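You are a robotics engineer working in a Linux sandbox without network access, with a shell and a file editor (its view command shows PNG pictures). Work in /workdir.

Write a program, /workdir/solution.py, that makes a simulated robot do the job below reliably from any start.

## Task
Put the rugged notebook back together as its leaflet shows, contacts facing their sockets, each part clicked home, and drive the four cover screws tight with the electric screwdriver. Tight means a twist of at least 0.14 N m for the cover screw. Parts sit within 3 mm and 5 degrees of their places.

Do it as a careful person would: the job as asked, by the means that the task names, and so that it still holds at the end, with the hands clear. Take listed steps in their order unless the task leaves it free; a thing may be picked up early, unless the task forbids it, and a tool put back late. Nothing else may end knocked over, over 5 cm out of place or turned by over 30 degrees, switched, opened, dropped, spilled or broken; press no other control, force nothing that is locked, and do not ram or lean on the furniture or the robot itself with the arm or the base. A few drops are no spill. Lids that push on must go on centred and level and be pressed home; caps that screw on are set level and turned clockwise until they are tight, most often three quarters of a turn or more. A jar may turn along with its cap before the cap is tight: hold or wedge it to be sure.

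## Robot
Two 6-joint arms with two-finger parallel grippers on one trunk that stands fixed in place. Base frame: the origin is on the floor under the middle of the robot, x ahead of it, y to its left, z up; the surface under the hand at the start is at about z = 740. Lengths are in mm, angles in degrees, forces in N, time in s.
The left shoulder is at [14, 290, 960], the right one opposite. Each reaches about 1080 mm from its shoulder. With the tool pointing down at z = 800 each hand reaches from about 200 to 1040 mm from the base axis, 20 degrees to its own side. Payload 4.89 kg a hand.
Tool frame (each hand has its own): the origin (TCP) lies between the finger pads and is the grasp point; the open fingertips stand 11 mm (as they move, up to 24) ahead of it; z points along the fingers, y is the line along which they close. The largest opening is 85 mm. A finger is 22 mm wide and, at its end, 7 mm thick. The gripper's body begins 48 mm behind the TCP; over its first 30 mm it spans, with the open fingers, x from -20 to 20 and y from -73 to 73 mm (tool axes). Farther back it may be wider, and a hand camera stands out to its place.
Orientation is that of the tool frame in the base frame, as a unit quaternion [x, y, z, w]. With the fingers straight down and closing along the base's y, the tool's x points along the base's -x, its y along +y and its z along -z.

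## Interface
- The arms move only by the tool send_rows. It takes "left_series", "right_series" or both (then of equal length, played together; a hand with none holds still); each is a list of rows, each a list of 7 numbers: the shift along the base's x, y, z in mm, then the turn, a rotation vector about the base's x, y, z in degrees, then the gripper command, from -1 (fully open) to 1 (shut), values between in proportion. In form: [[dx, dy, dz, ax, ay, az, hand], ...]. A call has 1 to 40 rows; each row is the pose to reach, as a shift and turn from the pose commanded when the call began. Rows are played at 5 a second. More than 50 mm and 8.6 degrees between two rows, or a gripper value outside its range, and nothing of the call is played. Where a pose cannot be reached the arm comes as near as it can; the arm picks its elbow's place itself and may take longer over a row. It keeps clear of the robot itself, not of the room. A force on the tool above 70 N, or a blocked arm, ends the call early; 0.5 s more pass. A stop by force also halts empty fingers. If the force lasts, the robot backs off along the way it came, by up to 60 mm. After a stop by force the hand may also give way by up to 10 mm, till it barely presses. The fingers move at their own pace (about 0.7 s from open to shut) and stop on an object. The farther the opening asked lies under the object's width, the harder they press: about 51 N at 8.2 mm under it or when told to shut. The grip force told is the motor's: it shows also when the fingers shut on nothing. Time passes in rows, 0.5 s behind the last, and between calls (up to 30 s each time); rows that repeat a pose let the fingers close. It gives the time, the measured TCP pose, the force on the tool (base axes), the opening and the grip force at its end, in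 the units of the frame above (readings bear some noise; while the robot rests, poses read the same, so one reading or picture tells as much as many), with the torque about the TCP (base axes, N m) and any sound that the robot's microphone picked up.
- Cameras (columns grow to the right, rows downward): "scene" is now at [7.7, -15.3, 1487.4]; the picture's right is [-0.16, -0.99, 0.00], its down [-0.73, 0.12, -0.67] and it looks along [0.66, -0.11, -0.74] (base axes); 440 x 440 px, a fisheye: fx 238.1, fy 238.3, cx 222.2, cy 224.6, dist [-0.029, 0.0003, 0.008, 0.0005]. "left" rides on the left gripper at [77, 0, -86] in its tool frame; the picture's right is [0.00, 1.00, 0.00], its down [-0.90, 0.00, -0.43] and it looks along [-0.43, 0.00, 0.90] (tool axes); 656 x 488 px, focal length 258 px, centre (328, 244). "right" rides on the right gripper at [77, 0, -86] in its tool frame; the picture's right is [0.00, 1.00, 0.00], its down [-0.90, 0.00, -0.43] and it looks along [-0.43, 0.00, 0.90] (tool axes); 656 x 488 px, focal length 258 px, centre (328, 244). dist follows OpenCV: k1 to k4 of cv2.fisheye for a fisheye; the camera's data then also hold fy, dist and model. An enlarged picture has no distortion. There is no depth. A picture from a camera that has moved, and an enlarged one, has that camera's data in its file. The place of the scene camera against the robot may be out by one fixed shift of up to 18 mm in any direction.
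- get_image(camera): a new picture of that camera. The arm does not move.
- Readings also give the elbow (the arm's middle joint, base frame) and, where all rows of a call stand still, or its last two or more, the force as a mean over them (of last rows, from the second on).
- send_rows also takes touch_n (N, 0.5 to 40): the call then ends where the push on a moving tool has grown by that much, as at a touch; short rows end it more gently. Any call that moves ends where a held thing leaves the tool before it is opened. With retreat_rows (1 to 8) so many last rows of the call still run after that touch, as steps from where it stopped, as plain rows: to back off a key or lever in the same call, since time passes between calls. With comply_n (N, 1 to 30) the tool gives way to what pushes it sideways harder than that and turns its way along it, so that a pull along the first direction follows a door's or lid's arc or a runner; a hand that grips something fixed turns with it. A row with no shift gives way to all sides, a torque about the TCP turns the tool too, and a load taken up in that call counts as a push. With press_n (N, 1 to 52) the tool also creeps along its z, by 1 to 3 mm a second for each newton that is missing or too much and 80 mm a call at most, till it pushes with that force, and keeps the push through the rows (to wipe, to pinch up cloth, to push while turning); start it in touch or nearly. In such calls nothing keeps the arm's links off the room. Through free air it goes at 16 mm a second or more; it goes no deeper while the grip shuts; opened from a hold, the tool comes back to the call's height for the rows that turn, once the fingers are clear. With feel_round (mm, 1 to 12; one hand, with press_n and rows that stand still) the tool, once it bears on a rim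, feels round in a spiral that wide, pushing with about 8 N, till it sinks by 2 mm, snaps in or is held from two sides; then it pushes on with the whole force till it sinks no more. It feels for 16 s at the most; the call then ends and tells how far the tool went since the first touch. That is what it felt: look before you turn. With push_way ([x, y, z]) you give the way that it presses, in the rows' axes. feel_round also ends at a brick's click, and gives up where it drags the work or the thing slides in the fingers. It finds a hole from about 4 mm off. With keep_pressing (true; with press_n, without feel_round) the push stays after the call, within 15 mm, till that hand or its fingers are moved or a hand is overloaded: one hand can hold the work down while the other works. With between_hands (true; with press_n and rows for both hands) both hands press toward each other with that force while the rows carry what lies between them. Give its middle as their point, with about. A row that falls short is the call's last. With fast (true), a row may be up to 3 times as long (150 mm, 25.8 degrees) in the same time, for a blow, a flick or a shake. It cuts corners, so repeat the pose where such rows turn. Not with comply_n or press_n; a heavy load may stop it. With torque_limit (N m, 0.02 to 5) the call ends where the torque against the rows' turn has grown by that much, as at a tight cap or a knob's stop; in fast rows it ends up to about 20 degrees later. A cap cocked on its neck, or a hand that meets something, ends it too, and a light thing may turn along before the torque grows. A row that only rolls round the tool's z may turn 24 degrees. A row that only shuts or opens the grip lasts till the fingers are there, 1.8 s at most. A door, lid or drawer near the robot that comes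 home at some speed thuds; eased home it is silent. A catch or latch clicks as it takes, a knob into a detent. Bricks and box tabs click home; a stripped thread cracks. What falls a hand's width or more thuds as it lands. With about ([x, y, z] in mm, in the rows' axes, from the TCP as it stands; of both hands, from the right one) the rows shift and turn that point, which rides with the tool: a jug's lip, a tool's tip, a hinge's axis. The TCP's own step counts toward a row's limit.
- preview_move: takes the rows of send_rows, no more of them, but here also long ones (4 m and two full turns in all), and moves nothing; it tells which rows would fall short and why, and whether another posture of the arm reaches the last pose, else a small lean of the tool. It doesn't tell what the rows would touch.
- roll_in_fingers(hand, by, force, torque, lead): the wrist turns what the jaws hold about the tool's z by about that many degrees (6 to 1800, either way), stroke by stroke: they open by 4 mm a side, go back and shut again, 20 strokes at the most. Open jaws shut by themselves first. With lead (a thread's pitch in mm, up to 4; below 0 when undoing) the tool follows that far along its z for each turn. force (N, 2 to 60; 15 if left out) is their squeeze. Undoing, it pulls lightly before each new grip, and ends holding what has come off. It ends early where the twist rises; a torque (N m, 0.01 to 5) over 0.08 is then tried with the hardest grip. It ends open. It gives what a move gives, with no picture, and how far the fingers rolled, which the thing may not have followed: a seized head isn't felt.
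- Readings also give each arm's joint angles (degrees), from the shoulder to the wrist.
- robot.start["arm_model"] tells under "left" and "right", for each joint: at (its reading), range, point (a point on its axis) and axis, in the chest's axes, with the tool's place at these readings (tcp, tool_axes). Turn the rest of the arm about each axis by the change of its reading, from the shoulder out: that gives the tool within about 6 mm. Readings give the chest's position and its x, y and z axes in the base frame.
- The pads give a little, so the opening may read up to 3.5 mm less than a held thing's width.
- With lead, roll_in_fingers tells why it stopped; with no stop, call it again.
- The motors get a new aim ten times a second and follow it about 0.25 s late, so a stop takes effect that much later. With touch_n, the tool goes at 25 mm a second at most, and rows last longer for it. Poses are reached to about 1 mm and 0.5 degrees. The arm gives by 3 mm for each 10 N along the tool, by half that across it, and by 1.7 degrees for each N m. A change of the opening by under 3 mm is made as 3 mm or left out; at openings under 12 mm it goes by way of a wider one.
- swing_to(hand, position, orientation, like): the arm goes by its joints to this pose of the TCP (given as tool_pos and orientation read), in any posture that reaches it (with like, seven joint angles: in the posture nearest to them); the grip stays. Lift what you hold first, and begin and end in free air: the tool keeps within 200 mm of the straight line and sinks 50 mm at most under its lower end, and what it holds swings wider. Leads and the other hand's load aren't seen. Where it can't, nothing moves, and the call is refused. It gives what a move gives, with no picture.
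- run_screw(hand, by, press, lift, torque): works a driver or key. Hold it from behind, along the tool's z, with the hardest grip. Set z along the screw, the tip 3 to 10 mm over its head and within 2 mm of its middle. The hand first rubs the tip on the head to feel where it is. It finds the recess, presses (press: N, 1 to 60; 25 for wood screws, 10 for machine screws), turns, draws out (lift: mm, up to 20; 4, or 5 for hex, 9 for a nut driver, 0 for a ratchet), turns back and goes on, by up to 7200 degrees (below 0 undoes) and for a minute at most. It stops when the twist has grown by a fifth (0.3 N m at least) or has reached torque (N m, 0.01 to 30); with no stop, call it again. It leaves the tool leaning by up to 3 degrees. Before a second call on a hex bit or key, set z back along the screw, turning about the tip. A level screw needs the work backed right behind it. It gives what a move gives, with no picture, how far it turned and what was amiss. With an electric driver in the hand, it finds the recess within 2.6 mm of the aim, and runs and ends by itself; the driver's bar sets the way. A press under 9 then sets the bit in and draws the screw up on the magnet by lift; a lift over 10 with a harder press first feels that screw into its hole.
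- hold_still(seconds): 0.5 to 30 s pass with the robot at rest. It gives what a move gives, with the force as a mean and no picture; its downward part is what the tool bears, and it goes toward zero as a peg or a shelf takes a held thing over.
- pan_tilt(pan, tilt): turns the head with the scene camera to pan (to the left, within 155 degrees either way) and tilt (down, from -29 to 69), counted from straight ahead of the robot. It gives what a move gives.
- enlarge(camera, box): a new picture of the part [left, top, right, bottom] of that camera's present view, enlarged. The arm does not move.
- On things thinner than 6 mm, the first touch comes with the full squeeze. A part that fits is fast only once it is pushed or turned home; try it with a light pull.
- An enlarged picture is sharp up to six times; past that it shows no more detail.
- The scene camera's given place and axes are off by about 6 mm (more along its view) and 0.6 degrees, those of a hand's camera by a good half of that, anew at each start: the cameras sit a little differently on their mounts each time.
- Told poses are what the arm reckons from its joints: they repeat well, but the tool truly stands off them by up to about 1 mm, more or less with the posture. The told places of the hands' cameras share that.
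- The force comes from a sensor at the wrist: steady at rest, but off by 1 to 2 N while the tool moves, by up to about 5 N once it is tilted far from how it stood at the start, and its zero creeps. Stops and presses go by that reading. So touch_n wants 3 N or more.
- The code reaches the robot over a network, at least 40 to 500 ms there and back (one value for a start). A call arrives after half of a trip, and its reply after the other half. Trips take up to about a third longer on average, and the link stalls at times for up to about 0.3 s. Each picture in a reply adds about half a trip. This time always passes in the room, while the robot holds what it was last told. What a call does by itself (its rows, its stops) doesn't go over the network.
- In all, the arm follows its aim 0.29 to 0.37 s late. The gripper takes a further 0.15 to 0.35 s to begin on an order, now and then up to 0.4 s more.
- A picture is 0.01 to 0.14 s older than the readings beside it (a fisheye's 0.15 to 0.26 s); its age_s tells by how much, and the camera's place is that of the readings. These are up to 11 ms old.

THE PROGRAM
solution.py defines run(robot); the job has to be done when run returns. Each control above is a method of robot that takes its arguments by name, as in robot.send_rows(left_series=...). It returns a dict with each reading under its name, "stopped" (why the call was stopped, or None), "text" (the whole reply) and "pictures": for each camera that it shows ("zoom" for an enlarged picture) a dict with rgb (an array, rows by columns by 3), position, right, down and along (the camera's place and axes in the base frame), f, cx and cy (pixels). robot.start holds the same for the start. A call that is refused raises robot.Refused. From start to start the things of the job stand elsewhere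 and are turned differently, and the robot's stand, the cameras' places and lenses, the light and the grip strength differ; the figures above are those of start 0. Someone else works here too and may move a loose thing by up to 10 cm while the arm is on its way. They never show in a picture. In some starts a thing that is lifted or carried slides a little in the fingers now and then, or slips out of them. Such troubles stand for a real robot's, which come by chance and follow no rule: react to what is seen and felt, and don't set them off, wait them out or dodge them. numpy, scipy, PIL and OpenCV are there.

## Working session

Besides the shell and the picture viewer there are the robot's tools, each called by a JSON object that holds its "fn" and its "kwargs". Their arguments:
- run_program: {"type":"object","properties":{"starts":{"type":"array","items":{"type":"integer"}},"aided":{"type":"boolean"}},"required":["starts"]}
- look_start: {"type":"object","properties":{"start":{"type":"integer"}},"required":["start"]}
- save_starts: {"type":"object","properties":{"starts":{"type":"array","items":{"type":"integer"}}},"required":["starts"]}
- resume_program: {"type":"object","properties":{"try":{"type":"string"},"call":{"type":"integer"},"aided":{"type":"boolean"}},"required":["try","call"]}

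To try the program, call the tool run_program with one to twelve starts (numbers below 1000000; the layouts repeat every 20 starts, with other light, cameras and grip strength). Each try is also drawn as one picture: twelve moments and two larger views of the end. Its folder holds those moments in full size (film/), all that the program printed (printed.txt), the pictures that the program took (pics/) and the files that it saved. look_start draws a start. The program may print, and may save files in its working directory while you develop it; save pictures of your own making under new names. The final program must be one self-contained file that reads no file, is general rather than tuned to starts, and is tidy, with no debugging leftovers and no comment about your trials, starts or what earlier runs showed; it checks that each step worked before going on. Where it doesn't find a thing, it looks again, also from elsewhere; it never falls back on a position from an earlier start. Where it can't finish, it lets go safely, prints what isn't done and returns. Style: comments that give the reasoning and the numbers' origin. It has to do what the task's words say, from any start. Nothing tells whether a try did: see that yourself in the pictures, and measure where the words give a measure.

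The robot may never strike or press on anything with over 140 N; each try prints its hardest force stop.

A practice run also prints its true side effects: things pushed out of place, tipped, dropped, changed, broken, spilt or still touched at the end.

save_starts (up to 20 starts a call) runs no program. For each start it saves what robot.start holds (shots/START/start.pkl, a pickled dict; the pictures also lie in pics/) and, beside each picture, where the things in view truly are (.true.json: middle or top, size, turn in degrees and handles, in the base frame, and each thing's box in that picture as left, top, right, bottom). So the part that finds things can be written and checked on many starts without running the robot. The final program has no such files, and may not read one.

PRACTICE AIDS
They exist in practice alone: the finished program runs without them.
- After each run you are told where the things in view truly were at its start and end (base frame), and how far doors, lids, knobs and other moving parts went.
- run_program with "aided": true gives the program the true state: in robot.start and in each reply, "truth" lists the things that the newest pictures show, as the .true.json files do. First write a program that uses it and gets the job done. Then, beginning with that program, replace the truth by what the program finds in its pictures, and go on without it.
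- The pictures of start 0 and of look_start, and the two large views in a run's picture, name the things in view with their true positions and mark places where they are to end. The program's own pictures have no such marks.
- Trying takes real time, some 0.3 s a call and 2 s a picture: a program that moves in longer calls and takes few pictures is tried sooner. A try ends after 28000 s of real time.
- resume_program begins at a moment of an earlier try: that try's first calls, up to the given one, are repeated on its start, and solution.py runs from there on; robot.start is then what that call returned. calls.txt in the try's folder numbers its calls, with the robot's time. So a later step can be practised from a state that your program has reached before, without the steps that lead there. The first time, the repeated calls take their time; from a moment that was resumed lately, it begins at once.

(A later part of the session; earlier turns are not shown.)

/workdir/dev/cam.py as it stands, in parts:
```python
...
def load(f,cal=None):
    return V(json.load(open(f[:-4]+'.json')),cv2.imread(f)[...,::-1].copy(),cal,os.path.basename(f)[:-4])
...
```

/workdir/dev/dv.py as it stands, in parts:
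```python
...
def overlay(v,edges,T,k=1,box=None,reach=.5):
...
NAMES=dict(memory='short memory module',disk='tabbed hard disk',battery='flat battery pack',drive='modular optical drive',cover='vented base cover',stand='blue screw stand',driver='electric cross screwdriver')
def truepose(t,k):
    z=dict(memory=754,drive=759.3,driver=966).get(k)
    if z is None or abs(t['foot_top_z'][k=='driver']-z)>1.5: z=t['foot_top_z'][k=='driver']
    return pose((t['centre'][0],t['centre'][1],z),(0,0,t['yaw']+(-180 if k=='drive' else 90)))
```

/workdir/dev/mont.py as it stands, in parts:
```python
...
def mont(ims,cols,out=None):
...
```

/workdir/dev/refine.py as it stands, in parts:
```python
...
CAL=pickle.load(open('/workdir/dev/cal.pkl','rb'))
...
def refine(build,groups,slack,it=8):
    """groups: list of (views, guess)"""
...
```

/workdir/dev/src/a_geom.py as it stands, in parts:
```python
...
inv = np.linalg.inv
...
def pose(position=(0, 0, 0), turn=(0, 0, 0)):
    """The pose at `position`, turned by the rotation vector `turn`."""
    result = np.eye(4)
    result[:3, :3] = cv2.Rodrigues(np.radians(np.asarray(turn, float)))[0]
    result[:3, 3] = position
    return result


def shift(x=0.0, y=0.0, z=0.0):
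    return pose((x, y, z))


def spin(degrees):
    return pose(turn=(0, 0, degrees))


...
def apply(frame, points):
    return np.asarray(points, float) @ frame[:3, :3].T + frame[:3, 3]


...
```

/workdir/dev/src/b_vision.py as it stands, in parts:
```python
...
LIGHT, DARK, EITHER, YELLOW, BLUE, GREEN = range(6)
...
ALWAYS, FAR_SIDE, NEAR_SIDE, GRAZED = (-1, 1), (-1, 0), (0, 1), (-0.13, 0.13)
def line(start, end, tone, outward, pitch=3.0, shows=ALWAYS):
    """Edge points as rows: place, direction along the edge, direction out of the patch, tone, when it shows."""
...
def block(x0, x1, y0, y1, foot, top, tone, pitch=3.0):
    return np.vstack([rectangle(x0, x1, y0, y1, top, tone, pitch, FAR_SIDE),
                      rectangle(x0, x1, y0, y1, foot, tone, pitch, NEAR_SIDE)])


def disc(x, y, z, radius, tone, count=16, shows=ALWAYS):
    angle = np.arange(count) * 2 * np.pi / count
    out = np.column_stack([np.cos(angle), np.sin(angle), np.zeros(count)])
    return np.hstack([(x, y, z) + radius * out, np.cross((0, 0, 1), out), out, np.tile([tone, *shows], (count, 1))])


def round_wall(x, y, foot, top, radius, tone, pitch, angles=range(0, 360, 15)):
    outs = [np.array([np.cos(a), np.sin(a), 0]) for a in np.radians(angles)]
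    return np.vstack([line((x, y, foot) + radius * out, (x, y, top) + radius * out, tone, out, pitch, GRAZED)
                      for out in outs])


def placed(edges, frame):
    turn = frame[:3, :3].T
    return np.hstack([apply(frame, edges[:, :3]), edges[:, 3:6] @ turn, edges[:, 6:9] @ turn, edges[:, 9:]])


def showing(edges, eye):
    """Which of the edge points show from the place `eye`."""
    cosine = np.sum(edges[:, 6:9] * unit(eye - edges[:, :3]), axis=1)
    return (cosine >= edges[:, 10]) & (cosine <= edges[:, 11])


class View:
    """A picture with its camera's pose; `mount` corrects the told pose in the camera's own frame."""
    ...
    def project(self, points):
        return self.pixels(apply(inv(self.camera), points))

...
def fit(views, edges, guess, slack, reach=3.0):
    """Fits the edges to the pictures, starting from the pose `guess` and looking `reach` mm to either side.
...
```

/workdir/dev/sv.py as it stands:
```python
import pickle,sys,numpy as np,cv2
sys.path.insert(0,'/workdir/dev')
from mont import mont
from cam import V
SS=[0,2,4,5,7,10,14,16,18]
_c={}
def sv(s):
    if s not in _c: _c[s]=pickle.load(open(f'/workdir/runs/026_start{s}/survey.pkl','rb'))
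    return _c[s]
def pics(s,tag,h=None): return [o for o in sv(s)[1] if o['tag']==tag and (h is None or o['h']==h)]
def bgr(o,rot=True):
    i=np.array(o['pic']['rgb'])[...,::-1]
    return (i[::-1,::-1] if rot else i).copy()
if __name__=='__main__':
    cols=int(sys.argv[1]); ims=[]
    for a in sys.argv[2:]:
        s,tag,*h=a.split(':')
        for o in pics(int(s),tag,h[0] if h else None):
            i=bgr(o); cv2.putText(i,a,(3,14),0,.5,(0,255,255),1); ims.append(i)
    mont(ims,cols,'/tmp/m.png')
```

{"fn": "run_program", "kwargs": {"starts": [1,3,4,6,8,9,12,13,15,16,18,19], "aided": true}}

```text
start 1: the program ran to its end; ended at 6 s after 7 calls; force stops 0; side effects: none; picture: runs/027_start1/film.png
truly, at the start (base frame, mm): short memory module middle [793.0, 285.0, 756.0], turned -75.0 degrees; tabbed hard disk middle [745.0, 421.0, 749.0], turned -95.0 degrees; flat battery pack middle [489.0, 392.0, 748.0], turned -83.0 degrees; modular optical drive middle [618.0, 421.0, 771.0], turned -179.0 degrees; vented base cover middle [536.0, -219.0, 747.0], turned -91.0 degrees; cover screw middle [681.0, -201.0, 752.0], turned -90.0 degrees; cover screw middle [681.0, -231.0, 752.0], turned -90.0 degrees; cover screw middle [681.0, -261.0, 752.0], turned -90.0 degrees; cover screw middle [682.0, -291.0, 752.0], turned -90.0 degrees; electric cross screwdriver middle [790.0, 90.0, 899.0], turned -79.0 degrees; blue screw stand middle [681.0, -246.0, 745.0], turned -90.0 degrees; rugged notebook middle [590.0, 80.0, 765.0], turned -90.0 degrees; electric cross screwdriver shaft middle [791.0, 90.0, 795.0], turned to 0.0 degrees (shut 0.0, open 360.0); yellow power lead middle [690.0, -505.0, 743.0]; foam rib middle [793.0, 285.0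, 747.0], turned -75.0 degrees; yellow power plug middle [795.0, -445.0, 745.0], turned -90.0 degrees
truly, at the end (base frame, mm): short memory module middle [793.0, 285.0, 756.0], turned -75.0 degrees; tabbed hard disk middle [745.0, 421.0, 749.0], turned -95.0 degrees; flat battery pack middle [489.0, 392.0, 748.0], turned -83.0 degrees; modular optical drive middle [618.0, 421.0, 771.0], turned -179.0 degrees; vented base cover middle [536.0, -219.0, 747.0], turned -91.0 degrees; cover screw middle [681.0, -201.0, 752.0], turned -90.0 degrees; cover screw middle [681.0, -231.0, 752.0], turned -90.0 degrees; cover screw middle [681.0, -261.0, 752.0], turned -90.0 degrees; cover screw middle [682.0, -291.0, 752.0], turned -90.0 degrees; boot stick middle [470.0, 660.0, 767.0], turned -90.0 degrees; stick holder middle [470.0, 660.0, 747.0], turned -90.0 degrees; cooler fan middle [540.0, 605.0, 748.0], turned -90.0 degrees; processor middle [480.0, 760.0, 755.0], turned -90.0 degrees; processor rest middle [480.0, 760.0, 746.0], turned -90.0 degrees; heat sink middle [680.0, 605.0, 760.0], turned -90.0 degrees; long memory module middle [680.0, 696.0, 765.0], turned -90.0 degrees
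truly, parts that move: electric cross screwdriver shaft turns from 0 (shut) to 360 (open) degrees: 0 at the start, 0 to 0 on the way, 0 at the end

start 3: the program ran to its end; ended at 6 s after 7 calls; force stops 0; side effects: none; picture: runs/027_start3/film.png
truly, at the start (base frame, mm): short memory module middle [691.0, 83.0, 756.0], turned -108.0 degrees; tabbed hard disk middle [667.0, 307.0, 749.0], turned -165.0 degrees; flat battery pack middle [371.0, 268.0, 748.0], turned 63.0 degrees; modular optical drive middle [505.0, 232.0, 771.0], turned 180.0 degrees; vented base cover middle [448.0, -401.0, 747.0], turned -13.0 degrees; cover screw middle [716.0, -270.0, 752.0], turned -124.0 degrees; cover screw middle [699.0, -295.0, 752.0], turned -124.0 degrees; cover screw middle [682.0, -320.0, 752.0], turned -124.0 degrees; cover screw middle [665.0, -345.0, 752.0], turned -124.0 degrees; electric cross screwdriver middle [682.0, -81.0, 899.0], turned -94.0 degrees; way bar (green end pushed in: it drives in; red: o middle [677.0, -81.0, 848.0], slid to 5.0 (shut -5.0, open 5.0); foam rib middle [691.0, 83.0, 747.0], turned -108.0 degrees; rugged notebook middle [490.0, -70.0, 765.0], turned -90.0 degrees; electric cross screwdriver shaft middle [682.0, -81.0, 795.0], turned to 0.0 degrees (shut 0.0, open 360.0); blue screw stand middle [690.0, -308.0, 745.0], turned -124.0 degrees; tool block middle [683.0, -81.0, 775.0], turned -94.0 degrees
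truly, at the end (base frame, mm): short memory module middle [691.0, 83.0, 756.0], turned -108.0 degrees; tabbed hard disk middle [667.0, 307.0, 749.0], turned -165.0 degrees; flat battery pack middle [371.0, 268.0, 748.0], turned 63.0 degrees; modular optical drive middle [505.0, 232.0, 771.0], turned 180.0 degrees; vented base cover middle [448.0, -401.0, 747.0], turned -13.0 degrees; cover screw middle [716.0, -270.0, 752.0], turned -124.0 degrees; cover screw middle [699.0, -295.0, 752.0], turned -124.0 degrees; cover screw middle [682.0, -320.0, 752.0], turned -124.0 degrees; cover screw middle [665.0, -345.0, 752.0], turned -124.0 degrees; boot stick middle [370.0, 510.0, 767.0], turned -90.0 degrees; processor middle [380.0, 610.0, 755.0], turned -90.0 degrees; stick holder middle [370.0, 510.0, 747.0], turned -90.0 degrees; processor rest middle [380.0, 610.0, 746.0], turned -90.0 degrees; cooler fan middle [440.0, 455.0, 748.0], turned -90.0 degrees; long memory module middle [580.0, 572.0, 765.0], turned -90.0 degrees; long memory module middle [580.0, 546.0, 765.0], turned -90.0 degrees
truly, parts that move: way bar (green end pushed in: it drives in; red: o slides from -5 (shut) to 5 (open) mm: 5 at the start, 5 to 5 on the way, 5 at the end; electric cross screwdriver shaft turns from 0 (shut) to 360 (open) degrees: 0 at the start, 0 to 0 on the way, 0 at the end

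start 4: the program ran to its end; ended at 7 s after 7 calls; force stops 0; side effects: none; picture: runs/027_start4/film.png
truly, at the start (base frame, mm): short memory module middle [848.0, 222.0, 756.0], turned -73.0 degrees; tabbed hard disk middle [763.0, 394.0, 749.0], turned -176.0 degrees; flat battery pack middle [584.0, 313.0, 748.0], turned -95.0 degrees; modular optical drive middle [710.0, 252.0, 771.0], turned 178.0 degrees; vented base cover middle [653.0, -355.0, 747.0], turned -25.0 degrees; cover screw middle [871.0, -246.0, 752.0], turned -99.0 degrees; cover screw middle [866.0, -275.0, 752.0], turned -99.0 degrees; electric cross screwdriver middle [884.0, -36.0, 899.0], turned -70.0 degrees; blue screw stand middle [873.0, -231.0, 745.0], turned -99.0 degrees; way bar (green end pushed in: it drives in; red: o middle [879.0, -38.0, 848.0], slid to 5.0 (shut -5.0, open 5.0); cooler fan middle [640.0, 505.0, 748.0], turned -90.0 degrees; boot stick middle [570.0, 560.0, 767.0], turned -90.0 degrees; electric cross screwdriver shaft middle [884.0, -36.0, 795.0], turned to 0.0 degrees (shut 0.0, open 360.0); rugged notebook middle [690.0, -20.0, 765.0], turned -90.0 degrees; foam rib middle [848.0, 222.0, 747.0], turned -73.0 degrees; tool block middle [884.0, -36.0, 775.0], turned -70.0 degrees
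truly, at the end (base frame, mm): short memory module middle [848.0, 222.0, 756.0], turned -73.0 degrees; tabbed hard disk middle [763.0, 394.0, 749.0], turned -176.0 degrees; flat battery pack middle [584.0, 313.0, 748.0], turned -95.0 degrees; modular optical drive middle [710.0, 252.0, 771.0], turned 178.0 degrees; vented base cover middle [653.0, -355.0, 747.0], turned -25.0 degrees; cover screw middle [880.0, -186.0, 752.0], turned -99.0 degrees; cover screw middle [875.0, -216.0, 752.0], turned -99.0 degrees; cover screw middle [871.0, -246.0, 752.0], turned -99.0 degrees; cover screw middle [866.0, -275.0, 752.0], turned -99.0 degrees; boot stick middle [570.0, 560.0, 767.0], turned -90.0 degrees; stick holder middle [570.0, 560.0, 747.0], turned -90.0 degrees; processor middle [580.0, 660.0, 755.0], turned -90.0 degrees; processor rest middle [580.0, 660.0, 746.0], turned -90.0 degrees; thumb nut middle [650.0, 600.0, 755.0], turned -90.0 degrees; cooler fan middle [640.0, 505.0, 748.0], turned -90.0 degrees; thumb nut middle [650.0, 655.0, 755.0], turned -90.0 degrees
truly, parts that move: way bar (green end pushed in: it drives in; red: o slides from -5 (shut) to 5 (open) mm: 5 at the start, 5 to 5 on the way, 5 at the end; electric cross screwdriver shaft turns from 0 (shut) to 360 (open) degrees: 0 at the start, 0 to 0 on the way, 0 at the end

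start 6: the program ran to its end; ended at 6 s after 7 calls; force stops 0; side effects: none; picture: runs/027_start6/film.png
truly, at the start (base frame, mm): short memory module middle [820.0, 262.0, 756.0], turned -106.0 degrees; tabbed hard disk middle [794.0, 425.0, 749.0], turned 123.0 degrees; flat battery pack middle [536.0, 352.0, 748.0], turned -97.0 degrees; modular optical drive middle [655.0, 332.0, 771.0], turned 180.0 degrees; vented base cover middle [616.0, -271.0, 747.0], turned -179.0 degrees; cover screw middle [807.0, -201.0, 752.0], turned -84.0 degrees; cover screw middle [810.0, -231.0, 752.0], turned -84.0 degrees; cover screw middle [813.0, -260.0, 752.0], turned -84.0 degrees; cover screw middle [816.0, -290.0, 752.0], turned -84.0 degrees; foam rib middle [820.0, 262.0, 747.0], turned -106.0 degrees; blue screw stand middle [811.0, -245.0, 745.0], turned -84.0 degrees; electric cross screwdriver middle [838.0, -81.0, 899.0], turned -117.0 degrees; way bar (green end pushed in: it drives in; red: o middle [834.0, -79.0, 848.0], slid to 5.0 (shut -5.0, open 5.0); leaflet middle [993.0, 244.0, 873.0], turned -92.0 degrees; heat sink middle [730.0, 555.0, 760.0], turned -90.0 degrees; electric cross screwdriver shaft middle [839.0, -82.0, 795.0], turned to 0.0 degrees (shut 0.0, open 360.0)
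truly, at the end (base frame, mm): short memory module middle [820.0, 262.0, 756.0], turned -106.0 degrees; tabbed hard disk middle [794.0, 425.0, 749.0], turned 123.0 degrees; flat battery pack middle [536.0, 352.0, 748.0], turned -97.0 degrees; modular optical drive middle [655.0, 332.0, 771.0], turned 180.0 degrees; vented base cover middle [616.0, -271.0, 747.0], turned -179.0 degrees; cover screw middle [807.0, -201.0, 752.0], turned -84.0 degrees; cover screw middle [810.0, -231.0, 752.0], turned -84.0 degrees; cover screw middle [813.0, -260.0, 752.0], turned -84.0 degrees; cover screw middle [816.0, -290.0, 752.0], turned -84.0 degrees; boot stick middle [520.0, 610.0, 767.0], turned -90.0 degrees; stick holder middle [520.0, 610.0, 747.0], turned -90.0 degrees; cooler fan middle [590.0, 555.0, 748.0], turned -90.0 degrees; processor middle [530.0, 710.0, 755.0], turned -90.0 degrees; thumb nut middle [600.0, 650.0, 755.0], turned -90.0 degrees; processor rest middle [530.0, 710.0, 746.0], turned -90.0 degrees; thumb nut middle [600.0, 705.0, 755.0], turned -90.0 degrees
truly, parts that move: way bar (green end pushed in: it drives in; red: o slides from -5 (shut) to 5 (open) mm: 5 at the start, 5 to 5 on the way, 5 at the end; electric cross screwdriver shaft turns from 0 (shut) to 360 (open) degrees: 0 at the start, 0 to 0 on the way, 0 at the end

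start 8: the program ran to its end; ended at 7 s after 7 calls; force stops 0; side effects: none; picture: runs/027_start8/film.png
truly, at the start (base frame, mm): short memory module middle [775.0, 78.0, 756.0], turned -89.0 degrees; tabbed hard disk middle [761.0, 282.0, 749.0], turned -17.0 degrees; flat battery pack middle [465.0, 313.0, 748.0], turned 88.0 degrees; modular optical drive middle [601.0, 215.0, 771.0], turned -168.0 degrees; vented base cover middle [571.0, -367.0, 747.0], turned -97.0 degrees; cover screw middle [793.0, -311.0, 752.0], turned -106.0 degrees; cover screw middle [785.0, -340.0, 752.0], turned -106.0 degrees; cover screw middle [776.0, -369.0, 752.0], turned -106.0 degrees; cover screw middle [768.0, -397.0, 752.0], turned -106.0 degrees; rugged notebook middle [590.0, -70.0, 765.0], turned -90.0 degrees; foam block middle [600.0, 217.0, 749.0], turned -78.0 degrees; electric cross screwdriver middle [782.0, -180.0, 899.0], turned -78.0 degrees; way bar (green end pushed in: it drives in; red: o middle [778.0, -181.0, 848.0], slid to 5.0 (shut -5.0, open 5.0); foam rib middle [775.0, 78.0, 747.0], turned -89.0 degrees; electric cross screwdriver shaft middle [783.0, -180.0, 795.0], turned to 0.0 degrees (shut 0.0, open 360.0); tool block middle [783.0, -180.0, 775.0], turned -78.0 degrees
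truly, at the end (base frame, mm): short memory module middle [775.0, 78.0, 756.0], turned -89.0 degrees; tabbed hard disk middle [761.0, 282.0, 749.0], turned -17.0 degrees; flat battery pack middle [465.0, 313.0, 748.0], turned 88.0 degrees; modular optical drive middle [601.0, 215.0, 771.0], turned -168.0 degrees; vented base cover middle [571.0, -367.0, 747.0], turned -97.0 degrees; cover screw middle [793.0, -311.0, 752.0], turned -106.0 degrees; cover screw middle [785.0, -340.0, 752.0], turned -106.0 degrees; cover screw middle [776.0, -369.0, 752.0], turned -106.0 degrees; cover screw middle [768.0, -397.0, 752.0], turned -106.0 degrees; processor middle [480.0, 610.0, 755.0], turned -90.0 degrees; stick holder middle [470.0, 510.0, 747.0], turned -90.0 degrees; processor rest middle [480.0, 610.0, 746.0], turned -90.0 degrees; cooler fan middle [540.0, 455.0, 748.0], turned -90.0 degrees; long memory module middle [680.0, 572.0, 765.0], turned -90.0 degrees; long memory module middle [680.0, 546.0, 765.0], turned -90.0 degrees; long memory module middle [680.0, 598.0, 765.0], turned -90.0 degrees
truly, parts that move: way bar (green end pushed in: it drives in; red: o slides from -5 (shut) to 5 (open) mm: 5 at the start, 5 to 5 on the way, 5 at the end; electric cross screwdriver shaft turns from 0 (shut) to 360 (open) degrees: 0 at the start, 0 to 0 on the way, 0 at the end

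start 9: the program ran to its end; ended at 8 s after 7 calls; force stops 0; side effects: none; picture: runs/027_start9/film.png
truly, at the start (base frame, mm): short memory module middle [638.0, 264.0, 756.0], turned -84.0 degrees; tabbed hard disk middle [655.0, 392.0, 749.0], turned 158.0 degrees; flat battery pack middle [355.0, 248.0, 748.0], turned 77.0 degrees; modular optical drive middle [507.0, 296.0, 771.0], turned 179.0 degrees; vented base cover middle [461.0, -319.0, 747.0], turned -80.0 degrees; cover screw middle [656.0, -263.0, 752.0], turned -72.0 degrees; cover screw middle [665.0, -291.0, 752.0], turned -72.0 degrees; cover screw middle [674.0, -320.0, 752.0], turned -72.0 degrees; cover screw middle [683.0, -348.0, 752.0], turned -72.0 degrees; electric cross screwdriver middle [681.0, -140.0, 899.0], turned -60.0 degrees; way bar (green end pushed in: it drives in; red: o middle [677.0, -142.0, 848.0], slid to 5.0 (shut -5.0, open 5.0); blue screw stand middle [669.0, -305.0, 745.0], turned -72.0 degrees; electric cross screwdriver shaft middle [681.0, -139.0, 795.0], turned to 0.0 degrees (shut 0.0, open 360.0); tool block middle [682.0, -139.0, 775.0], turned -60.0 degrees; rugged notebook middle [490.0, -20.0, 765.0], turned -90.0 degrees; foam rib middle [638.0, 264.0, 747.0], turned -84.0 degrees
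truly, at the end (base frame, mm): short memory module middle [638.0, 264.0, 756.0], turned -84.0 degrees; tabbed hard disk middle [655.0, 392.0, 749.0], turned 158.0 degrees; flat battery pack middle [355.0, 248.0, 748.0], turned 77.0 degrees; modular optical drive middle [507.0, 296.0, 771.0], turned 179.0 degrees; vented base cover middle [461.0, -319.0, 747.0], turned -80.0 degrees; cover screw middle [656.0, -263.0, 752.0], turned -72.0 degrees; cover screw middle [665.0, -291.0, 752.0], turned -72.0 degrees; cover screw middle [674.0, -320.0, 752.0], turned -72.0 degrees; cover screw middle [683.0, -348.0, 752.0], turned -72.0 degrees; boot stick middle [370.0, 560.0, 767.0], turned -90.0 degrees; thumb nut middle [450.0, 600.0, 755.0], turned -90.0 degrees; cooler fan middle [440.0, 505.0, 748.0], turned -90.0 degrees; stick holder middle [370.0, 560.0, 747.0], turned -90.0 degrees; processor middle [380.0, 660.0, 755.0], turned -90.0 degrees; long memory module middle [580.0, 596.0, 765.0], turned -90.0 degrees; processor rest middle [380.0, 660.0, 746.0], turned -90.0 degrees
truly, parts that move: way bar (green end pushed in: it drives in; red: o slides from -5 (shut) to 5 (open) mm: 5 at the start, 5 to 5 on the way, 5 at the end; electric cross screwdriver shaft turns from 0 (shut) to 360 (open) degrees: 0 at the start, 0 to 0 on the way, 0 at the end

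start 12: the program ran to its end; ended at 7 s after 7 calls; force stops 0; side effects: none; picture: runs/027_start12/film.png
truly, at the start (base frame, mm): short memory module middle [832.0, 208.0, 756.0], turned -97.0 degrees; tabbed hard disk middle [845.0, 306.0, 749.0], turned -92.0 degrees; flat battery pack middle [587.0, 380.0, 748.0], turned -93.0 degrees; modular optical drive middle [704.0, 271.0, 771.0], turned -176.0 degrees; vented base cover middle [655.0, -326.0, 747.0], turned -82.0 degrees; foam block middle [703.0, 274.0, 749.0], turned -86.0 degrees; rugged notebook middle [690.0, -20.0, 765.0], turned -90.0 degrees; electric cross screwdriver middle [909.0, -97.0, 899.0], turned -97.0 degrees; way bar (green end pushed in: it drives in; red: o middle [904.0, -97.0, 848.0], slid to 5.0 (shut -5.0, open 5.0); foam rib middle [832.0, 208.0, 747.0], turned -97.0 degrees; electric cross screwdriver shaft middle [909.0, -97.0, 795.0], turned to 0.0 degrees (shut 0.0, open 360.0); tool block middle [910.0, -97.0, 775.0], turned -97.0 degrees
truly, at the end (base frame, mm): short memory module middle [832.0, 208.0, 756.0], turned -97.0 degrees; tabbed hard disk middle [845.0, 306.0, 749.0], turned -92.0 degrees; flat battery pack middle [587.0, 380.0, 748.0], turned -93.0 degrees; modular optical drive middle [704.0, 271.0, 771.0], turned -176.0 degrees; vented base cover middle [655.0, -326.0, 747.0], turned -82.0 degrees; cover screw middle [945.0, -200.0, 752.0], turned -95.0 degrees; cover screw middle [942.0, -230.0, 752.0], turned -95.0 degrees; cover screw middle [940.0, -260.0, 752.0], turned -95.0 degrees; cover screw middle [938.0, -290.0, 752.0], turned -95.0 degrees; boot stick middle [570.0, 560.0, 767.0], turned -90.0 degrees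; stick holder middle [570.0, 560.0, 747.0], turned -90.0 degrees; processor middle [580.0, 660.0, 755.0], turned -90.0 degrees; processor rest middle [580.0, 660.0, 746.0], turned -90.0 degrees; thumb nut middle [650.0, 600.0, 755.0], turned -90.0 degrees; cooler fan middle [640.0, 505.0, 748.0], turned -90.0 degrees; thumb nut middle [650.0, 655.0, 755.0], turned -90.0 degrees
truly, parts that move: way bar (green end pushed in: it drives in; red: o slides from -5 (shut) to 5 (open) mm: 5 at the start, 5 to 5 on the way, 5 at the end; electric cross screwdriver shaft turns from 0 (shut) to 360 (open) degrees: 0 at the start, 0 to 0 on the way, 0 at the end

start 13: the program ran to its end; ended at 7 s after 7 calls; force stops 0; side effects: none; picture: runs/027_start13/film.png
truly, at the start (base frame, mm): short memory module middle [792.0, 99.0, 756.0], turned -70.0 degrees; tabbed hard disk middle [784.0, 276.0, 749.0], turned 74.0 degrees; flat battery pack middle [478.0, 222.0, 748.0], turned -79.0 degrees; modular optical drive middle [618.0, 229.0, 771.0], turned -180.0 degrees; vented base cover middle [542.0, -389.0, 747.0], turned -86.0 degrees; cover screw middle [747.0, -327.0, 752.0], turned -87.0 degrees; cover screw middle [749.0, -357.0, 752.0], turned -87.0 degrees; cover screw middle [750.0, -387.0, 752.0], turned -87.0 degrees; cover screw middle [752.0, -417.0, 752.0], turned -87.0 degrees; electric cross screwdriver middle [799.0, -165.0, 899.0], turned -72.0 degrees; blue screw stand middle [749.0, -372.0, 745.0], turned -87.0 degrees; way bar (green end pushed in: it drives in; red: o middle [794.0, -167.0, 848.0], slid to 5.0 (shut -5.0, open 5.0); rugged notebook middle [590.0, -70.0, 765.0], turned -90.0 degrees; electric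 cross screwdriver shaft middle [800.0, -165.0, 795.0], turned to 0.0 degrees (shut 0.0, open 360.0); tool block middle [800.0, -165.0, 775.0], turned -72.0 degrees; foam rib middle [792.0, 99.0, 747.0], turned -70.0 degrees
truly, at the end (base frame, mm): short memory module middle [792.0, 99.0, 756.0], turned -70.0 degrees; tabbed hard disk middle [784.0, 276.0, 749.0], turned 74.0 degrees; flat battery pack middle [478.0, 222.0, 748.0], turned -79.0 degrees; modular optical drive middle [618.0, 229.0, 771.0], turned -180.0 degrees; vented base cover middle [542.0, -389.0, 747.0], turned -86.0 degrees; cover screw middle [747.0, -327.0, 752.0], turned -87.0 degrees; cover screw middle [749.0, -357.0, 752.0], turned -87.0 degrees; cover screw middle [750.0, -387.0, 752.0], turned -87.0 degrees; cover screw middle [752.0, -417.0, 752.0], turned -87.0 degrees; boot stick middle [470.0, 510.0, 767.0], turned -90.0 degrees; processor middle [480.0, 610.0, 755.0], turned -90.0 degrees; stick holder middle [470.0, 510.0, 747.0], turned -90.0 degrees; processor rest middle [480.0, 610.0, 746.0], turned -90.0 degrees; thumb nut middle [550.0, 550.0, 755.0], turned -90.0 degrees; cooler fan middle [540.0, 455.0, 748.0], turned -90.0 degrees; long memory module middle [680.0, 572.0, 765.0], turned -90.0 degrees
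truly, parts that move: way bar (green end pushed in: it drives in; red: o slides from -5 (shut) to 5 (open) mm: 5 at the start, 5 to 5 on the way, 5 at the end; electric cross screwdriver shaft turns from 0 (shut) to 360 (open) degrees: 0 at the start, 0 to 0 on the way, 0 at the end

start 15: the program ran to its end; ended at 8 s after 7 calls; force stops 0; side effects: none; picture: runs/027_start15/film.png
truly, at the start (base frame, mm): short memory module middle [698.0, 218.0, 756.0], turned -96.0 degrees; tabbed hard disk middle [691.0, 352.0, 749.0], turned -116.0 degrees; flat battery pack middle [444.0, 255.0, 748.0], turned -92.0 degrees; modular optical drive middle [555.0, 282.0, 771.0], turned 180.0 degrees; vented base cover middle [505.0, -321.0, 747.0], turned -94.0 degrees; cover screw middle [729.0, -206.0, 752.0], turned -94.0 degrees; cover screw middle [727.0, -236.0, 752.0], turned -94.0 degrees; cover screw middle [725.0, -266.0, 752.0], turned -94.0 degrees; cover screw middle [722.0, -296.0, 752.0], turned -94.0 degrees; electric cross screwdriver middle [713.0, 7.0, 899.0], turned -91.0 degrees; way bar (green end pushed in: it drives in; red: o middle [709.0, 7.0, 848.0], slid to 5.0 (shut -5.0, open 5.0); foam rib middle [698.0, 218.0, 747.0], turned -96.0 degrees; electric cross screwdriver shaft middle [714.0, 7.0, 795.0], turned to 0.0 degrees (shut 0.0, open 360.0); leaflet middle [877.0, 167.0, 873.0], turned -92.0 degrees; foam block middle [555.0, 285.0, 749.0], turned -90.0 degrees; tool block middle [715.0, 7.0, 775.0], turned -91.0 degrees
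truly, at the end (base frame, mm): short memory module middle [698.0, 218.0, 756.0], turned -96.0 degrees; tabbed hard disk middle [691.0, 352.0, 749.0], turned -116.0 degrees; flat battery pack middle [444.0, 255.0, 748.0], turned -92.0 degrees; modular optical drive middle [555.0, 282.0, 771.0], turned 180.0 degrees; vented base cover middle [505.0, -321.0, 747.0], turned -94.0 degrees; cover screw middle [729.0, -206.0, 752.0], turned -94.0 degrees; cover screw middle [727.0, -236.0, 752.0], turned -94.0 degrees; cover screw middle [725.0, -266.0, 752.0], turned -94.0 degrees; cover screw middle [722.0, -296.0, 752.0], turned -94.0 degrees; boot stick middle [420.0, 560.0, 767.0], turned -90.0 degrees; thumb nut middle [500.0, 600.0, 755.0], turned -90.0 degrees; stick holder middle [420.0, 560.0, 747.0], turned -90.0 degrees; processor middle [430.0, 660.0, 755.0], turned -90.0 degrees; cooler fan middle [490.0, 505.0, 748.0], turned -90.0 degrees; processor rest middle [430.0, 660.0, 746.0], turned -90.0 degrees; long memory module middle [630.0, 596.0, 765.0], turned -90.0 degrees
truly, parts that move: way bar (green end pushed in: it drives in; red: o slides from -5 (shut) to 5 (open) mm: 5 at the start, 5 to 5 on the way, 5 at the end; electric cross screwdriver shaft turns from 0 (shut) to 360 (open) degrees: 0 at the start, 0 to 0 on the way, 0 at the end

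start 16: the program ran to its end; ended at 9 s after 7 calls; force stops 0; side effects: none; picture: runs/027_start16/film.png
truly, at the start (base frame, mm): short memory module middle [820.0, 288.0, 756.0], turned -84.0 degrees; tabbed hard disk middle [803.0, 445.0, 749.0], turned 39.0 degrees; flat battery pack middle [517.0, 369.0, 748.0], turned 76.0 degrees; modular optical drive middle [652.0, 347.0, 771.0], turned 172.0 degrees; vented base cover middle [611.0, -254.0, 747.0], turned -105.0 degrees; cover screw middle [813.0, -139.0, 752.0], turned -81.0 degrees; cover screw middle [818.0, -169.0, 752.0], turned -81.0 degrees; cover screw middle [823.0, -198.0, 752.0], turned -81.0 degrees; cover screw middle [827.0, -228.0, 752.0], turned -81.0 degrees; foam block middle [652.0, 350.0, 749.0], turned -98.0 degrees; rugged notebook middle [640.0, 80.0, 765.0], turned -90.0 degrees; foam rib middle [820.0, 288.0, 747.0], turned -84.0 degrees; electric cross screwdriver middle [852.0, -20.0, 899.0], turned -71.0 degrees; blue screw stand middle [820.0, -183.0, 745.0], turned -81.0 degrees; way bar (green end pushed in: it drives in; red: o middle [847.0, -22.0, 848.0], slid to 5.0 (shut -5.0, open 5.0); leaflet middle [996.0, 342.0, 873.0], turned -96.0 degrees
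truly, at the end (base frame, mm): short memory module middle [820.0, 288.0, 756.0], turned -84.0 degrees; tabbed hard disk middle [803.0, 445.0, 749.0], turned 39.0 degrees; flat battery pack middle [517.0, 369.0, 748.0], turned 76.0 degrees; modular optical drive middle [652.0, 347.0, 771.0], turned 172.0 degrees; vented base cover middle [611.0, -254.0, 747.0], turned -105.0 degrees; cover screw middle [813.0, -139.0, 752.0], turned -81.0 degrees; cover screw middle [818.0, -169.0, 752.0], turned -81.0 degrees; cover screw middle [823.0, -198.0, 752.0], turned -81.0 degrees; cover screw middle [827.0, -228.0, 752.0], turned -81.0 degrees; boot stick middle [520.0, 660.0, 767.0], turned -90.0 degrees; stick holder middle [520.0, 660.0, 747.0], turned -90.0 degrees; cooler fan middle [590.0, 605.0, 748.0], turned -90.0 degrees; thumb nut middle [600.0, 700.0, 755.0], turned -90.0 degrees; processor middle [530.0, 760.0, 755.0], turned -90.0 degrees; processor rest middle [530.0, 760.0, 746.0], turned -90.0 degrees; thumb nut middle [600.0, 755.0, 755.0], turned -90.0 degrees
truly, parts that move: way bar (green end pushed in: it drives in; red: o slides from -5 (shut) to 5 (open) mm: 5 at the start, 5 to 5 on the way, 5 at the end

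start 18: the program ran to its end; ended at 5 s after 7 calls; force stops 0; side effects: none; picture: runs/027_start18/film.png
truly, at the start (base frame, mm): short memory module middle [887.0, 90.0, 756.0], turned -97.0 degrees; tabbed hard disk middle [863.0, -39.0, 749.0], turned 92.0 degrees; flat battery pack middle [568.0, 158.0, 748.0], turned -74.0 degrees; modular optical drive middle [706.0, 149.0, 771.0], turned 174.0 degrees; vented base cover middle [689.0, -432.0, 747.0], turned -177.0 degrees; cover screw middle [878.0, -336.0, 752.0], turned -90.0 degrees; cover screw middle [878.0, -366.0, 752.0], turned -90.0 degrees; cover screw middle [877.0, -396.0, 752.0], turned -90.0 degrees; cover screw middle [877.0, -426.0, 752.0], turned -90.0 degrees; foam block middle [707.0, 152.0, 749.0], turned -96.0 degrees; cooler fan middle [640.0, 405.0, 748.0], turned -90.0 degrees; heat sink middle [780.0, 405.0, 760.0], turned -90.0 degrees; foam rib middle [887.0, 90.0, 747.0], turned -97.0 degrees; rugged notebook middle [690.0, -120.0, 765.0], turned -90.0 degrees; boot stick middle [570.0, 460.0, 767.0], turned -90.0 degrees; stick holder middle [570.0, 460.0, 747.0], turned -90.0 degrees
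truly, at the end (base frame, mm): short memory module middle [887.0, 90.0, 756.0], turned -97.0 degrees; tabbed hard disk middle [863.0, -39.0, 749.0], turned 92.0 degrees; flat battery pack middle [568.0, 158.0, 748.0], turned -74.0 degrees; modular optical drive middle [706.0, 149.0, 771.0], turned 174.0 degrees; vented base cover middle [689.0, -432.0, 747.0], turned -177.0 degrees; cover screw middle [878.0, -336.0, 752.0], turned -90.0 degrees; cover screw middle [878.0, -366.0, 752.0], turned -90.0 degrees; cover screw middle [877.0, -396.0, 752.0], turned -90.0 degrees; cover screw middle [877.0, -426.0, 752.0], turned -90.0 degrees; boot stick middle [570.0, 460.0, 767.0], turned -90.0 degrees; processor middle [580.0, 560.0, 755.0], turned -90.0 degrees; processor rest middle [580.0, 560.0, 746.0], turned -90.0 degrees; stick holder middle [570.0, 460.0, 747.0], turned -90.0 degrees; thumb nut middle [650.0, 555.0, 755.0], turned -90.0 degrees; thumb nut middle [650.0, 500.0, 755.0], turned -90.0 degrees; cooler fan middle [640.0, 405.0, 748.0], turned -90.0 degrees

start 19: the program ran to its end; ended at 6 s after 7 calls; force stops 0; side effects: none; picture: runs/027_start19/film.png
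truly, at the start (base frame, mm): short memory module middle [782.0, 160.0, 756.0], turned -82.0 degrees; tabbed hard disk middle [805.0, 258.0, 749.0], turned -175.0 degrees; flat battery pack middle [532.0, 290.0, 748.0], turned -88.0 degrees; modular optical drive middle [650.0, 238.0, 771.0], turned 174.0 degrees; vented base cover middle [586.0, -382.0, 747.0], turned -101.0 degrees; foam block middle [650.0, 241.0, 749.0], turned -96.0 degrees; rugged notebook middle [640.0, -70.0, 765.0], turned -90.0 degrees; electric cross screwdriver middle [875.0, -161.0, 899.0], turned -82.0 degrees; foam rib middle [782.0, 160.0, 747.0], turned -82.0 degrees; way bar (green end pushed in: it drives in; red: o middle [870.0, -162.0, 848.0], slid to 5.0 (shut -5.0, open 5.0); electric cross screwdriver shaft middle [876.0, -161.0, 795.0], turned to 0.0 degrees (shut 0.0, open 360.0); cooler fan middle [590.0, 455.0, 748.0], turned -90.0 degrees; tool block middle [876.0, -161.0, 775.0], turned -82.0 degrees; blue screw stand middle [877.0, -296.0, 745.0], turned -62.0 degrees; boot stick middle [520.0, 510.0, 767.0], turned -90.0 degrees
truly, at the end (base frame, mm): short memory module middle [782.0, 160.0, 756.0], turned -82.0 degrees; tabbed hard disk middle [805.0, 258.0, 749.0], turned -175.0 degrees; flat battery pack middle [532.0, 290.0, 748.0], turned -88.0 degrees; modular optical drive middle [650.0, 238.0, 771.0], turned 174.0 degrees; vented base cover middle [586.0, -382.0, 747.0], turned -101.0 degrees; cover screw middle [855.0, -257.0, 752.0], turned -62.0 degrees; cover screw middle [870.0, -283.0, 752.0], turned -62.0 degrees; cover screw middle [884.0, -310.0, 752.0], turned -62.0 degrees; cover screw middle [898.0, -336.0, 752.0], turned -62.0 degrees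; boot stick middle [520.0, 510.0, 767.0], turned -90.0 degrees; processor middle [530.0, 610.0, 755.0], turned -90.0 degrees; stick holder middle [520.0, 510.0, 747.0], turned -90.0 degrees; processor rest middle [530.0, 610.0, 746.0], turned -90.0 degrees; thumb nut middle [600.0, 550.0, 755.0], turned -90.0 degrees; thumb nut middle [600.0, 605.0, 755.0], turned -90.0 degrees; cooler fan middle [590.0, 455.0, 748.0], turned -90.0 degrees
truly, parts that move: way bar (green end pushed in: it drives in; red: o slides from -5 (shut) to 5 (open) mm: 5 at the start, 5 to 5 on the way, 5 at the end; electric cross screwdriver shaft turns from 0 (shut) to 360 (open) degrees: 0 at the start, 0 to 0 on the way, 0 at the end
```

```bash
cd /workdir; cat >> dev/dv.py <<'E'
SC=[1,3,4,6,8,9,12,13,15,16,18,19]
def scene(s): return {o['tag']:o for o in pickle.load(open(f'/workdir/runs/027_start{s}/scene.pkl','rb'))}
E
cat > /tmp/a.py <<'E'
exec(open('/workdir/dev/dv.py').read())
ims=[]
for s in (9,18):
    S=scene(s)
    for t in('wide','left','back','right'):
        ims.append(bgr(S[t],False)); p=S[t]['pic']; print(s,t,np.shape(p['rgb']),p['f'],p['cx'],p['cy'])
print([k for k in S['scene']['pic']])
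mont(ims,4,'/tmp/m.png')
E
python3 /tmp/a.py
```

```text
9 wide (440, 440, 3) 439.7 217.8 231.3
9 left (440, 440, 3) 682.1 460.4 263.0
9 back (440, 440, 3) 764.9 161.2 428.3
9 right (440, 440, 3) 698.4 -46.6 262.5
18 wide (440, 440, 3) 417.9 300.8 175.6
18 left (440, 440, 3) 586.7 542.7 152.5
18 back (440, 440, 3) 795.8 318.9 357.6
18 right (440, 440, 3) 771.7 65.7 223.9
['position', 'right', 'down', 'along', 'f', 'cx', 'cy', 'fy', 'dist', 'model', 'age_s', 'rgb']
```

View /tmp/m.png

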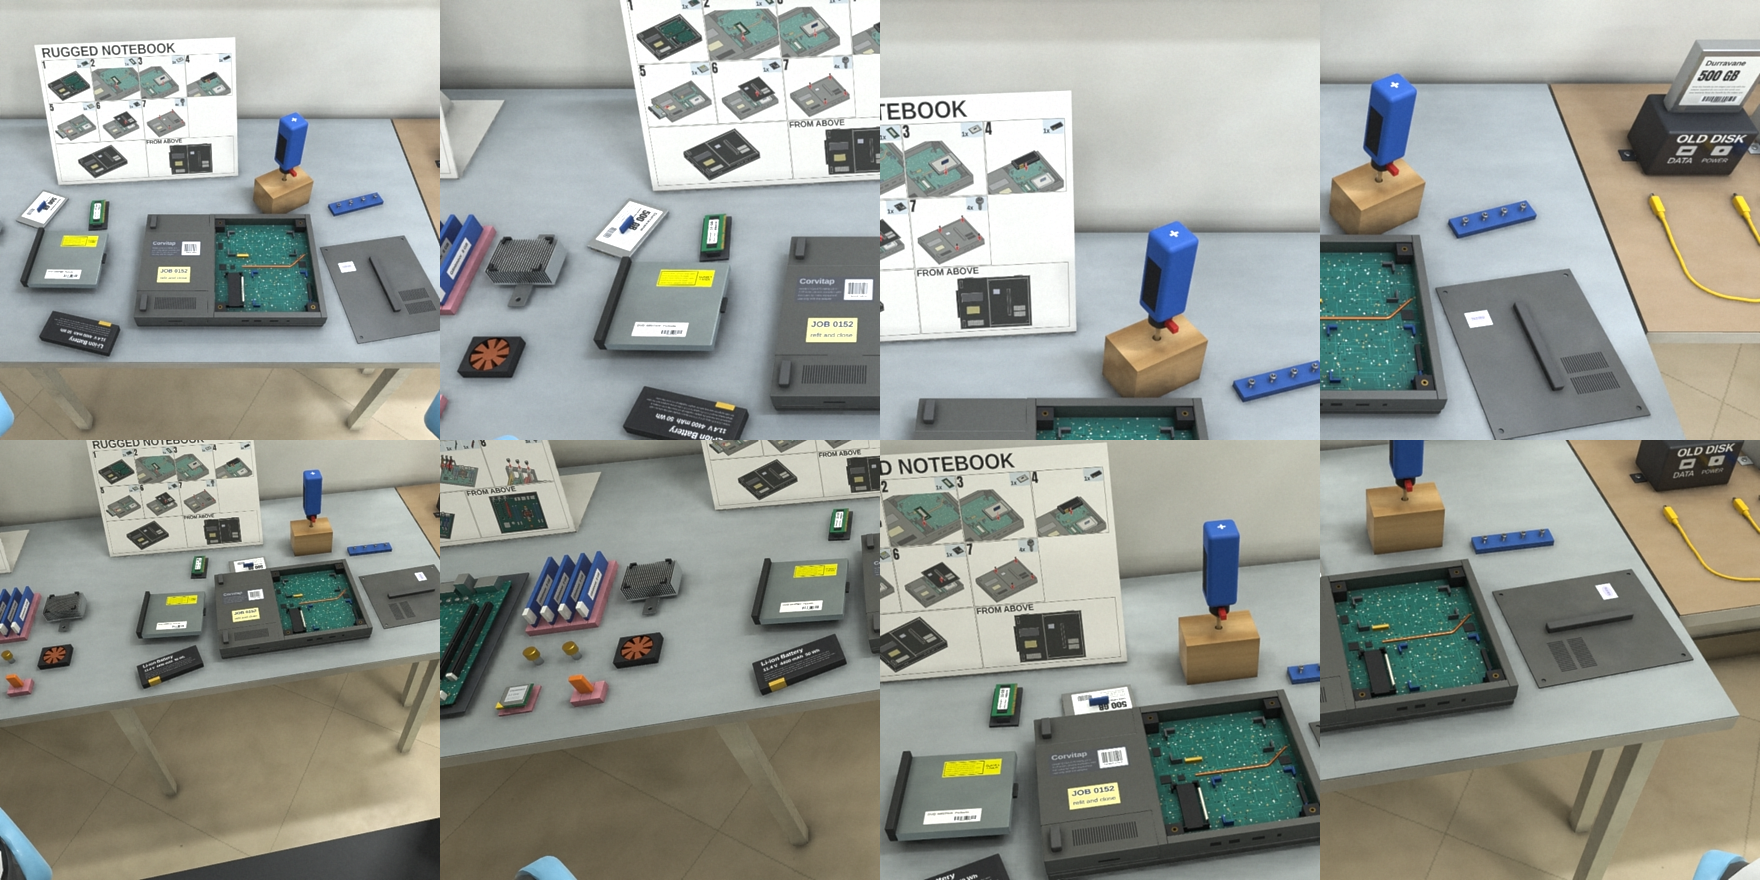

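```bash
cd /workdir; python3 - <<'E'
p='dev/src/b_vision.py'; s=open(p).read()
a=s.index('def round_wall'); b=s.index('def placed')
s=s[:a]+'''def rod(start, end, radius, tone, pitch, first=(1, 0, 0), second=(0, 1, 0), angles=range(0, 360, 15)):
    """The outline of a round wall about a line, over the angles from the direction `first` toward `second`."""
    outs = [np.cos(a) * np.array(first) + np.sin(a) * np.array(second) for a in np.radians(angles)]
    return np.vstack([line(start + radius * out, end + radius * out, tone, out, pitch, GRAZED) for out in outs])


def rounded_block(low, high, radius, tone, pitch):
    """The outline of a block with opposite corners `low` and `high` whose twelve edges are rounded."""
    middle, half, axes = np.add(low, high) / 2, np.subtract(high, low) / 2 - radius, np.eye(3)
    parts = []
    for k in range(3):
        for first, second in itertools.product((axes[k - 1], -axes[k - 1]), (axes[k - 2], -axes[k - 2])):
            centre, along = middle + (first + second) * half, axes[k] * half
            parts.append(rod(centre - along, centre + along, radius, tone, pitch, first, second, range(0, 91, 15)))
    return np.vstack(parts)


'''+s[b:]
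open(p,'w').write(s)
p='dev/src/a_geom.py'; s=open(p).read(); open(p,'w').write('import itertools\n\n'+s)
E
cat > /tmp/a.py <<'E'
exec(open('/workdir/dev/refine.py').read())
ims=[]
def drvr(p):
    h=p('h',21); a,b=p('ca',5.1),p('cb',1.2); zc=0
    arm=np.vstack([line((b,b,zc),(a,b,zc),LIGHT,(0,1,0),1.1),line((b,-b,zc),(a,-b,zc),LIGHT,(0,-1,0),1.1),line((a,-b,zc),(a,b,zc),LIGHT,(1,0,0),1.1)])
    return np.vstack([placed(arm,spin(k*90)) for k in range(4)]+[rounded_block((-h,-h,p('bot',-110.3,5)),(h,h,p('top',0)),p('r',6.2,3),BLUE,5)])
G=[]
for s in SS:
    T=sv(s)[0]; t=T[NAMES['driver']]
    vs=[View(o['pic'],CAL[s,o['h']][0]) for o in pics(s,'driver1')+pics(s,'driver2')+pics(s,'first','right')+pics(s,'zonew','right')]
    G.append((vs,truepose(t,'driver')))
E,P=refine(drvr,G,[1.5,1.5,.7,.6,.6,1])
print(len(E))
ims+= [overlay(v,E[showing(E,apply(inv(P[k]),v.camera[:3,3]))],P[k]) for k in(4,5) for v in G[k][0][1:3]]
def screw(p):
    r=p('r',4.5); 
    return np.vstack([rod(np.array((0,0,p('hb',12))),np.array((0,0,p('ht',15))),r,YELLOW,.8),disc(0,0,p('hb',12),r,YELLOW,24,NEAR_SIDE),disc(0,0,p('top',16),p('rt',3.8),YELLOW,24,FAR_SIDE)])
G=[];ST=[]
stand=block(-15,15,-61,61,0,10,BLUE,3)
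for s in SS:
    T=sv(s)[0]; t=T[NAMES['stand']]
    vs=[View(o['pic'],CAL[s,o['h']][0]) for o in pics(s,'stand1')+pics(s,'stand2')]
    f=fit(vs,stand,truepose(t,'stand'),[3,3,.7,.2,.2,2])
    for y in(-45,-15,15,45): G.append((vs,f.pose@shift(0,y,4)))
E,P=refine(screw,G,[.6,.6,.2,.5,.5,.1])
for k in(1,10,21,32):
    v=G[k][0][1]; u=v.project(apply(P[k],(0,0,12))); ims.append(overlay(v,E[showing(E,apply(inv(P[k]),v.camera[:3,3]))],P[k],6,(u[0]-54,u[1]-40,u[0]+54,u[1]+40)))
print(np.array([(inv(g)@T)[:2,3] for (v,g),T in zip(G,P)]).reshape(-1,8))
cv2.imwrite('/tmp/m.png',cv2.resize(mont(ims,4),None,fx=.7,fy=.7,interpolation=cv2.INTER_AREA))
E
time python3 /tmp/a.py
```

```text
h=20.90  ca=5.12  cb=1.20  bot=-107.03(±0.5)  top=-0.60(±0.3)  r=6.30(±0.4)
 mean off [-0.34 -0.09  0.57 -0.02 -0.22  0.26] sd [0.58 0.44 0.4  0.2  0.07 0.41]
 scores [0.62 0.77 0.78 0.94 0.85 0.74 0.43 0.71 0.97 0.77 0.   0.8  1.   0.92 0.81 0.89 0.6  0.76 1.   0.85 0.65 0.77 0.95 0.89 0.66 0.77 0.77 0.67 0.96 0.9  0.31 0.39 0.97 0.83 0.48 0.28]
908
r=4.49  hb=15.45  ht=15.00(±1.5)  top=15.53  rt=4.42
 mean off [-0.17 -0.05  0.    0.01 -0.03  0.  ] sd [0.22 0.15 0.02 0.03 0.04 0.  ]
 scores [1.   1.   1.   1.   0.98 1.   1.   1.   1.   1.   1.   1.   0.94 1.   1.   1.   1.   1.   0.91 1.   0.98 1.   1.   1.   1.   1.   1.   1.   1.   1.   1.   1.   1.   1.   0.9  1.   0.96 1.   1.
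 1.   1.   1.   1.   1.   1.   1.   1.   1.   1.   1.   1.   1.   0.91 1.   0.88 1.   1.   1.   1.   1.   1.   1.   1.   1.   1.   1.   1.   1.   1.   1.   1.   1.  ]
[[-0.04  0.02 -0.03  0.01 -0.01 -0.   -0.03  0.03]
 [-0.03 -0.02 -0.02  0.02 -0.04  0.01 -0.02  0.02]
 [-0.66 -0.66 -0.36 -0.53 -0.66 -0.25 -0.72 -0.02]
 [-0.18 -0.06 -0.17 -0.02 -0.19 -0.01 -0.18  0.06]
 [-0.1  -0.02 -0.07 -0.05 -0.04 -0.06 -0.04 -0.03]
 [-0.08  0.02 -0.03  0.04 -0.01 -0.01  0.02  0.06]
 [-0.55 -0.2  -0.55 -0.12 -0.41 -0.08 -0.5   0.1 ]
 [-0.04  0.02 -0.05  0.06 -0.06  0.   -0.05  0.05]
 [-0.03 -0.1  -0.06 -0.03 -0.09 -0.01 -0.11  0.04]]
real	0m4.132s
user	0m3.877s
sys	0m0.453s
```

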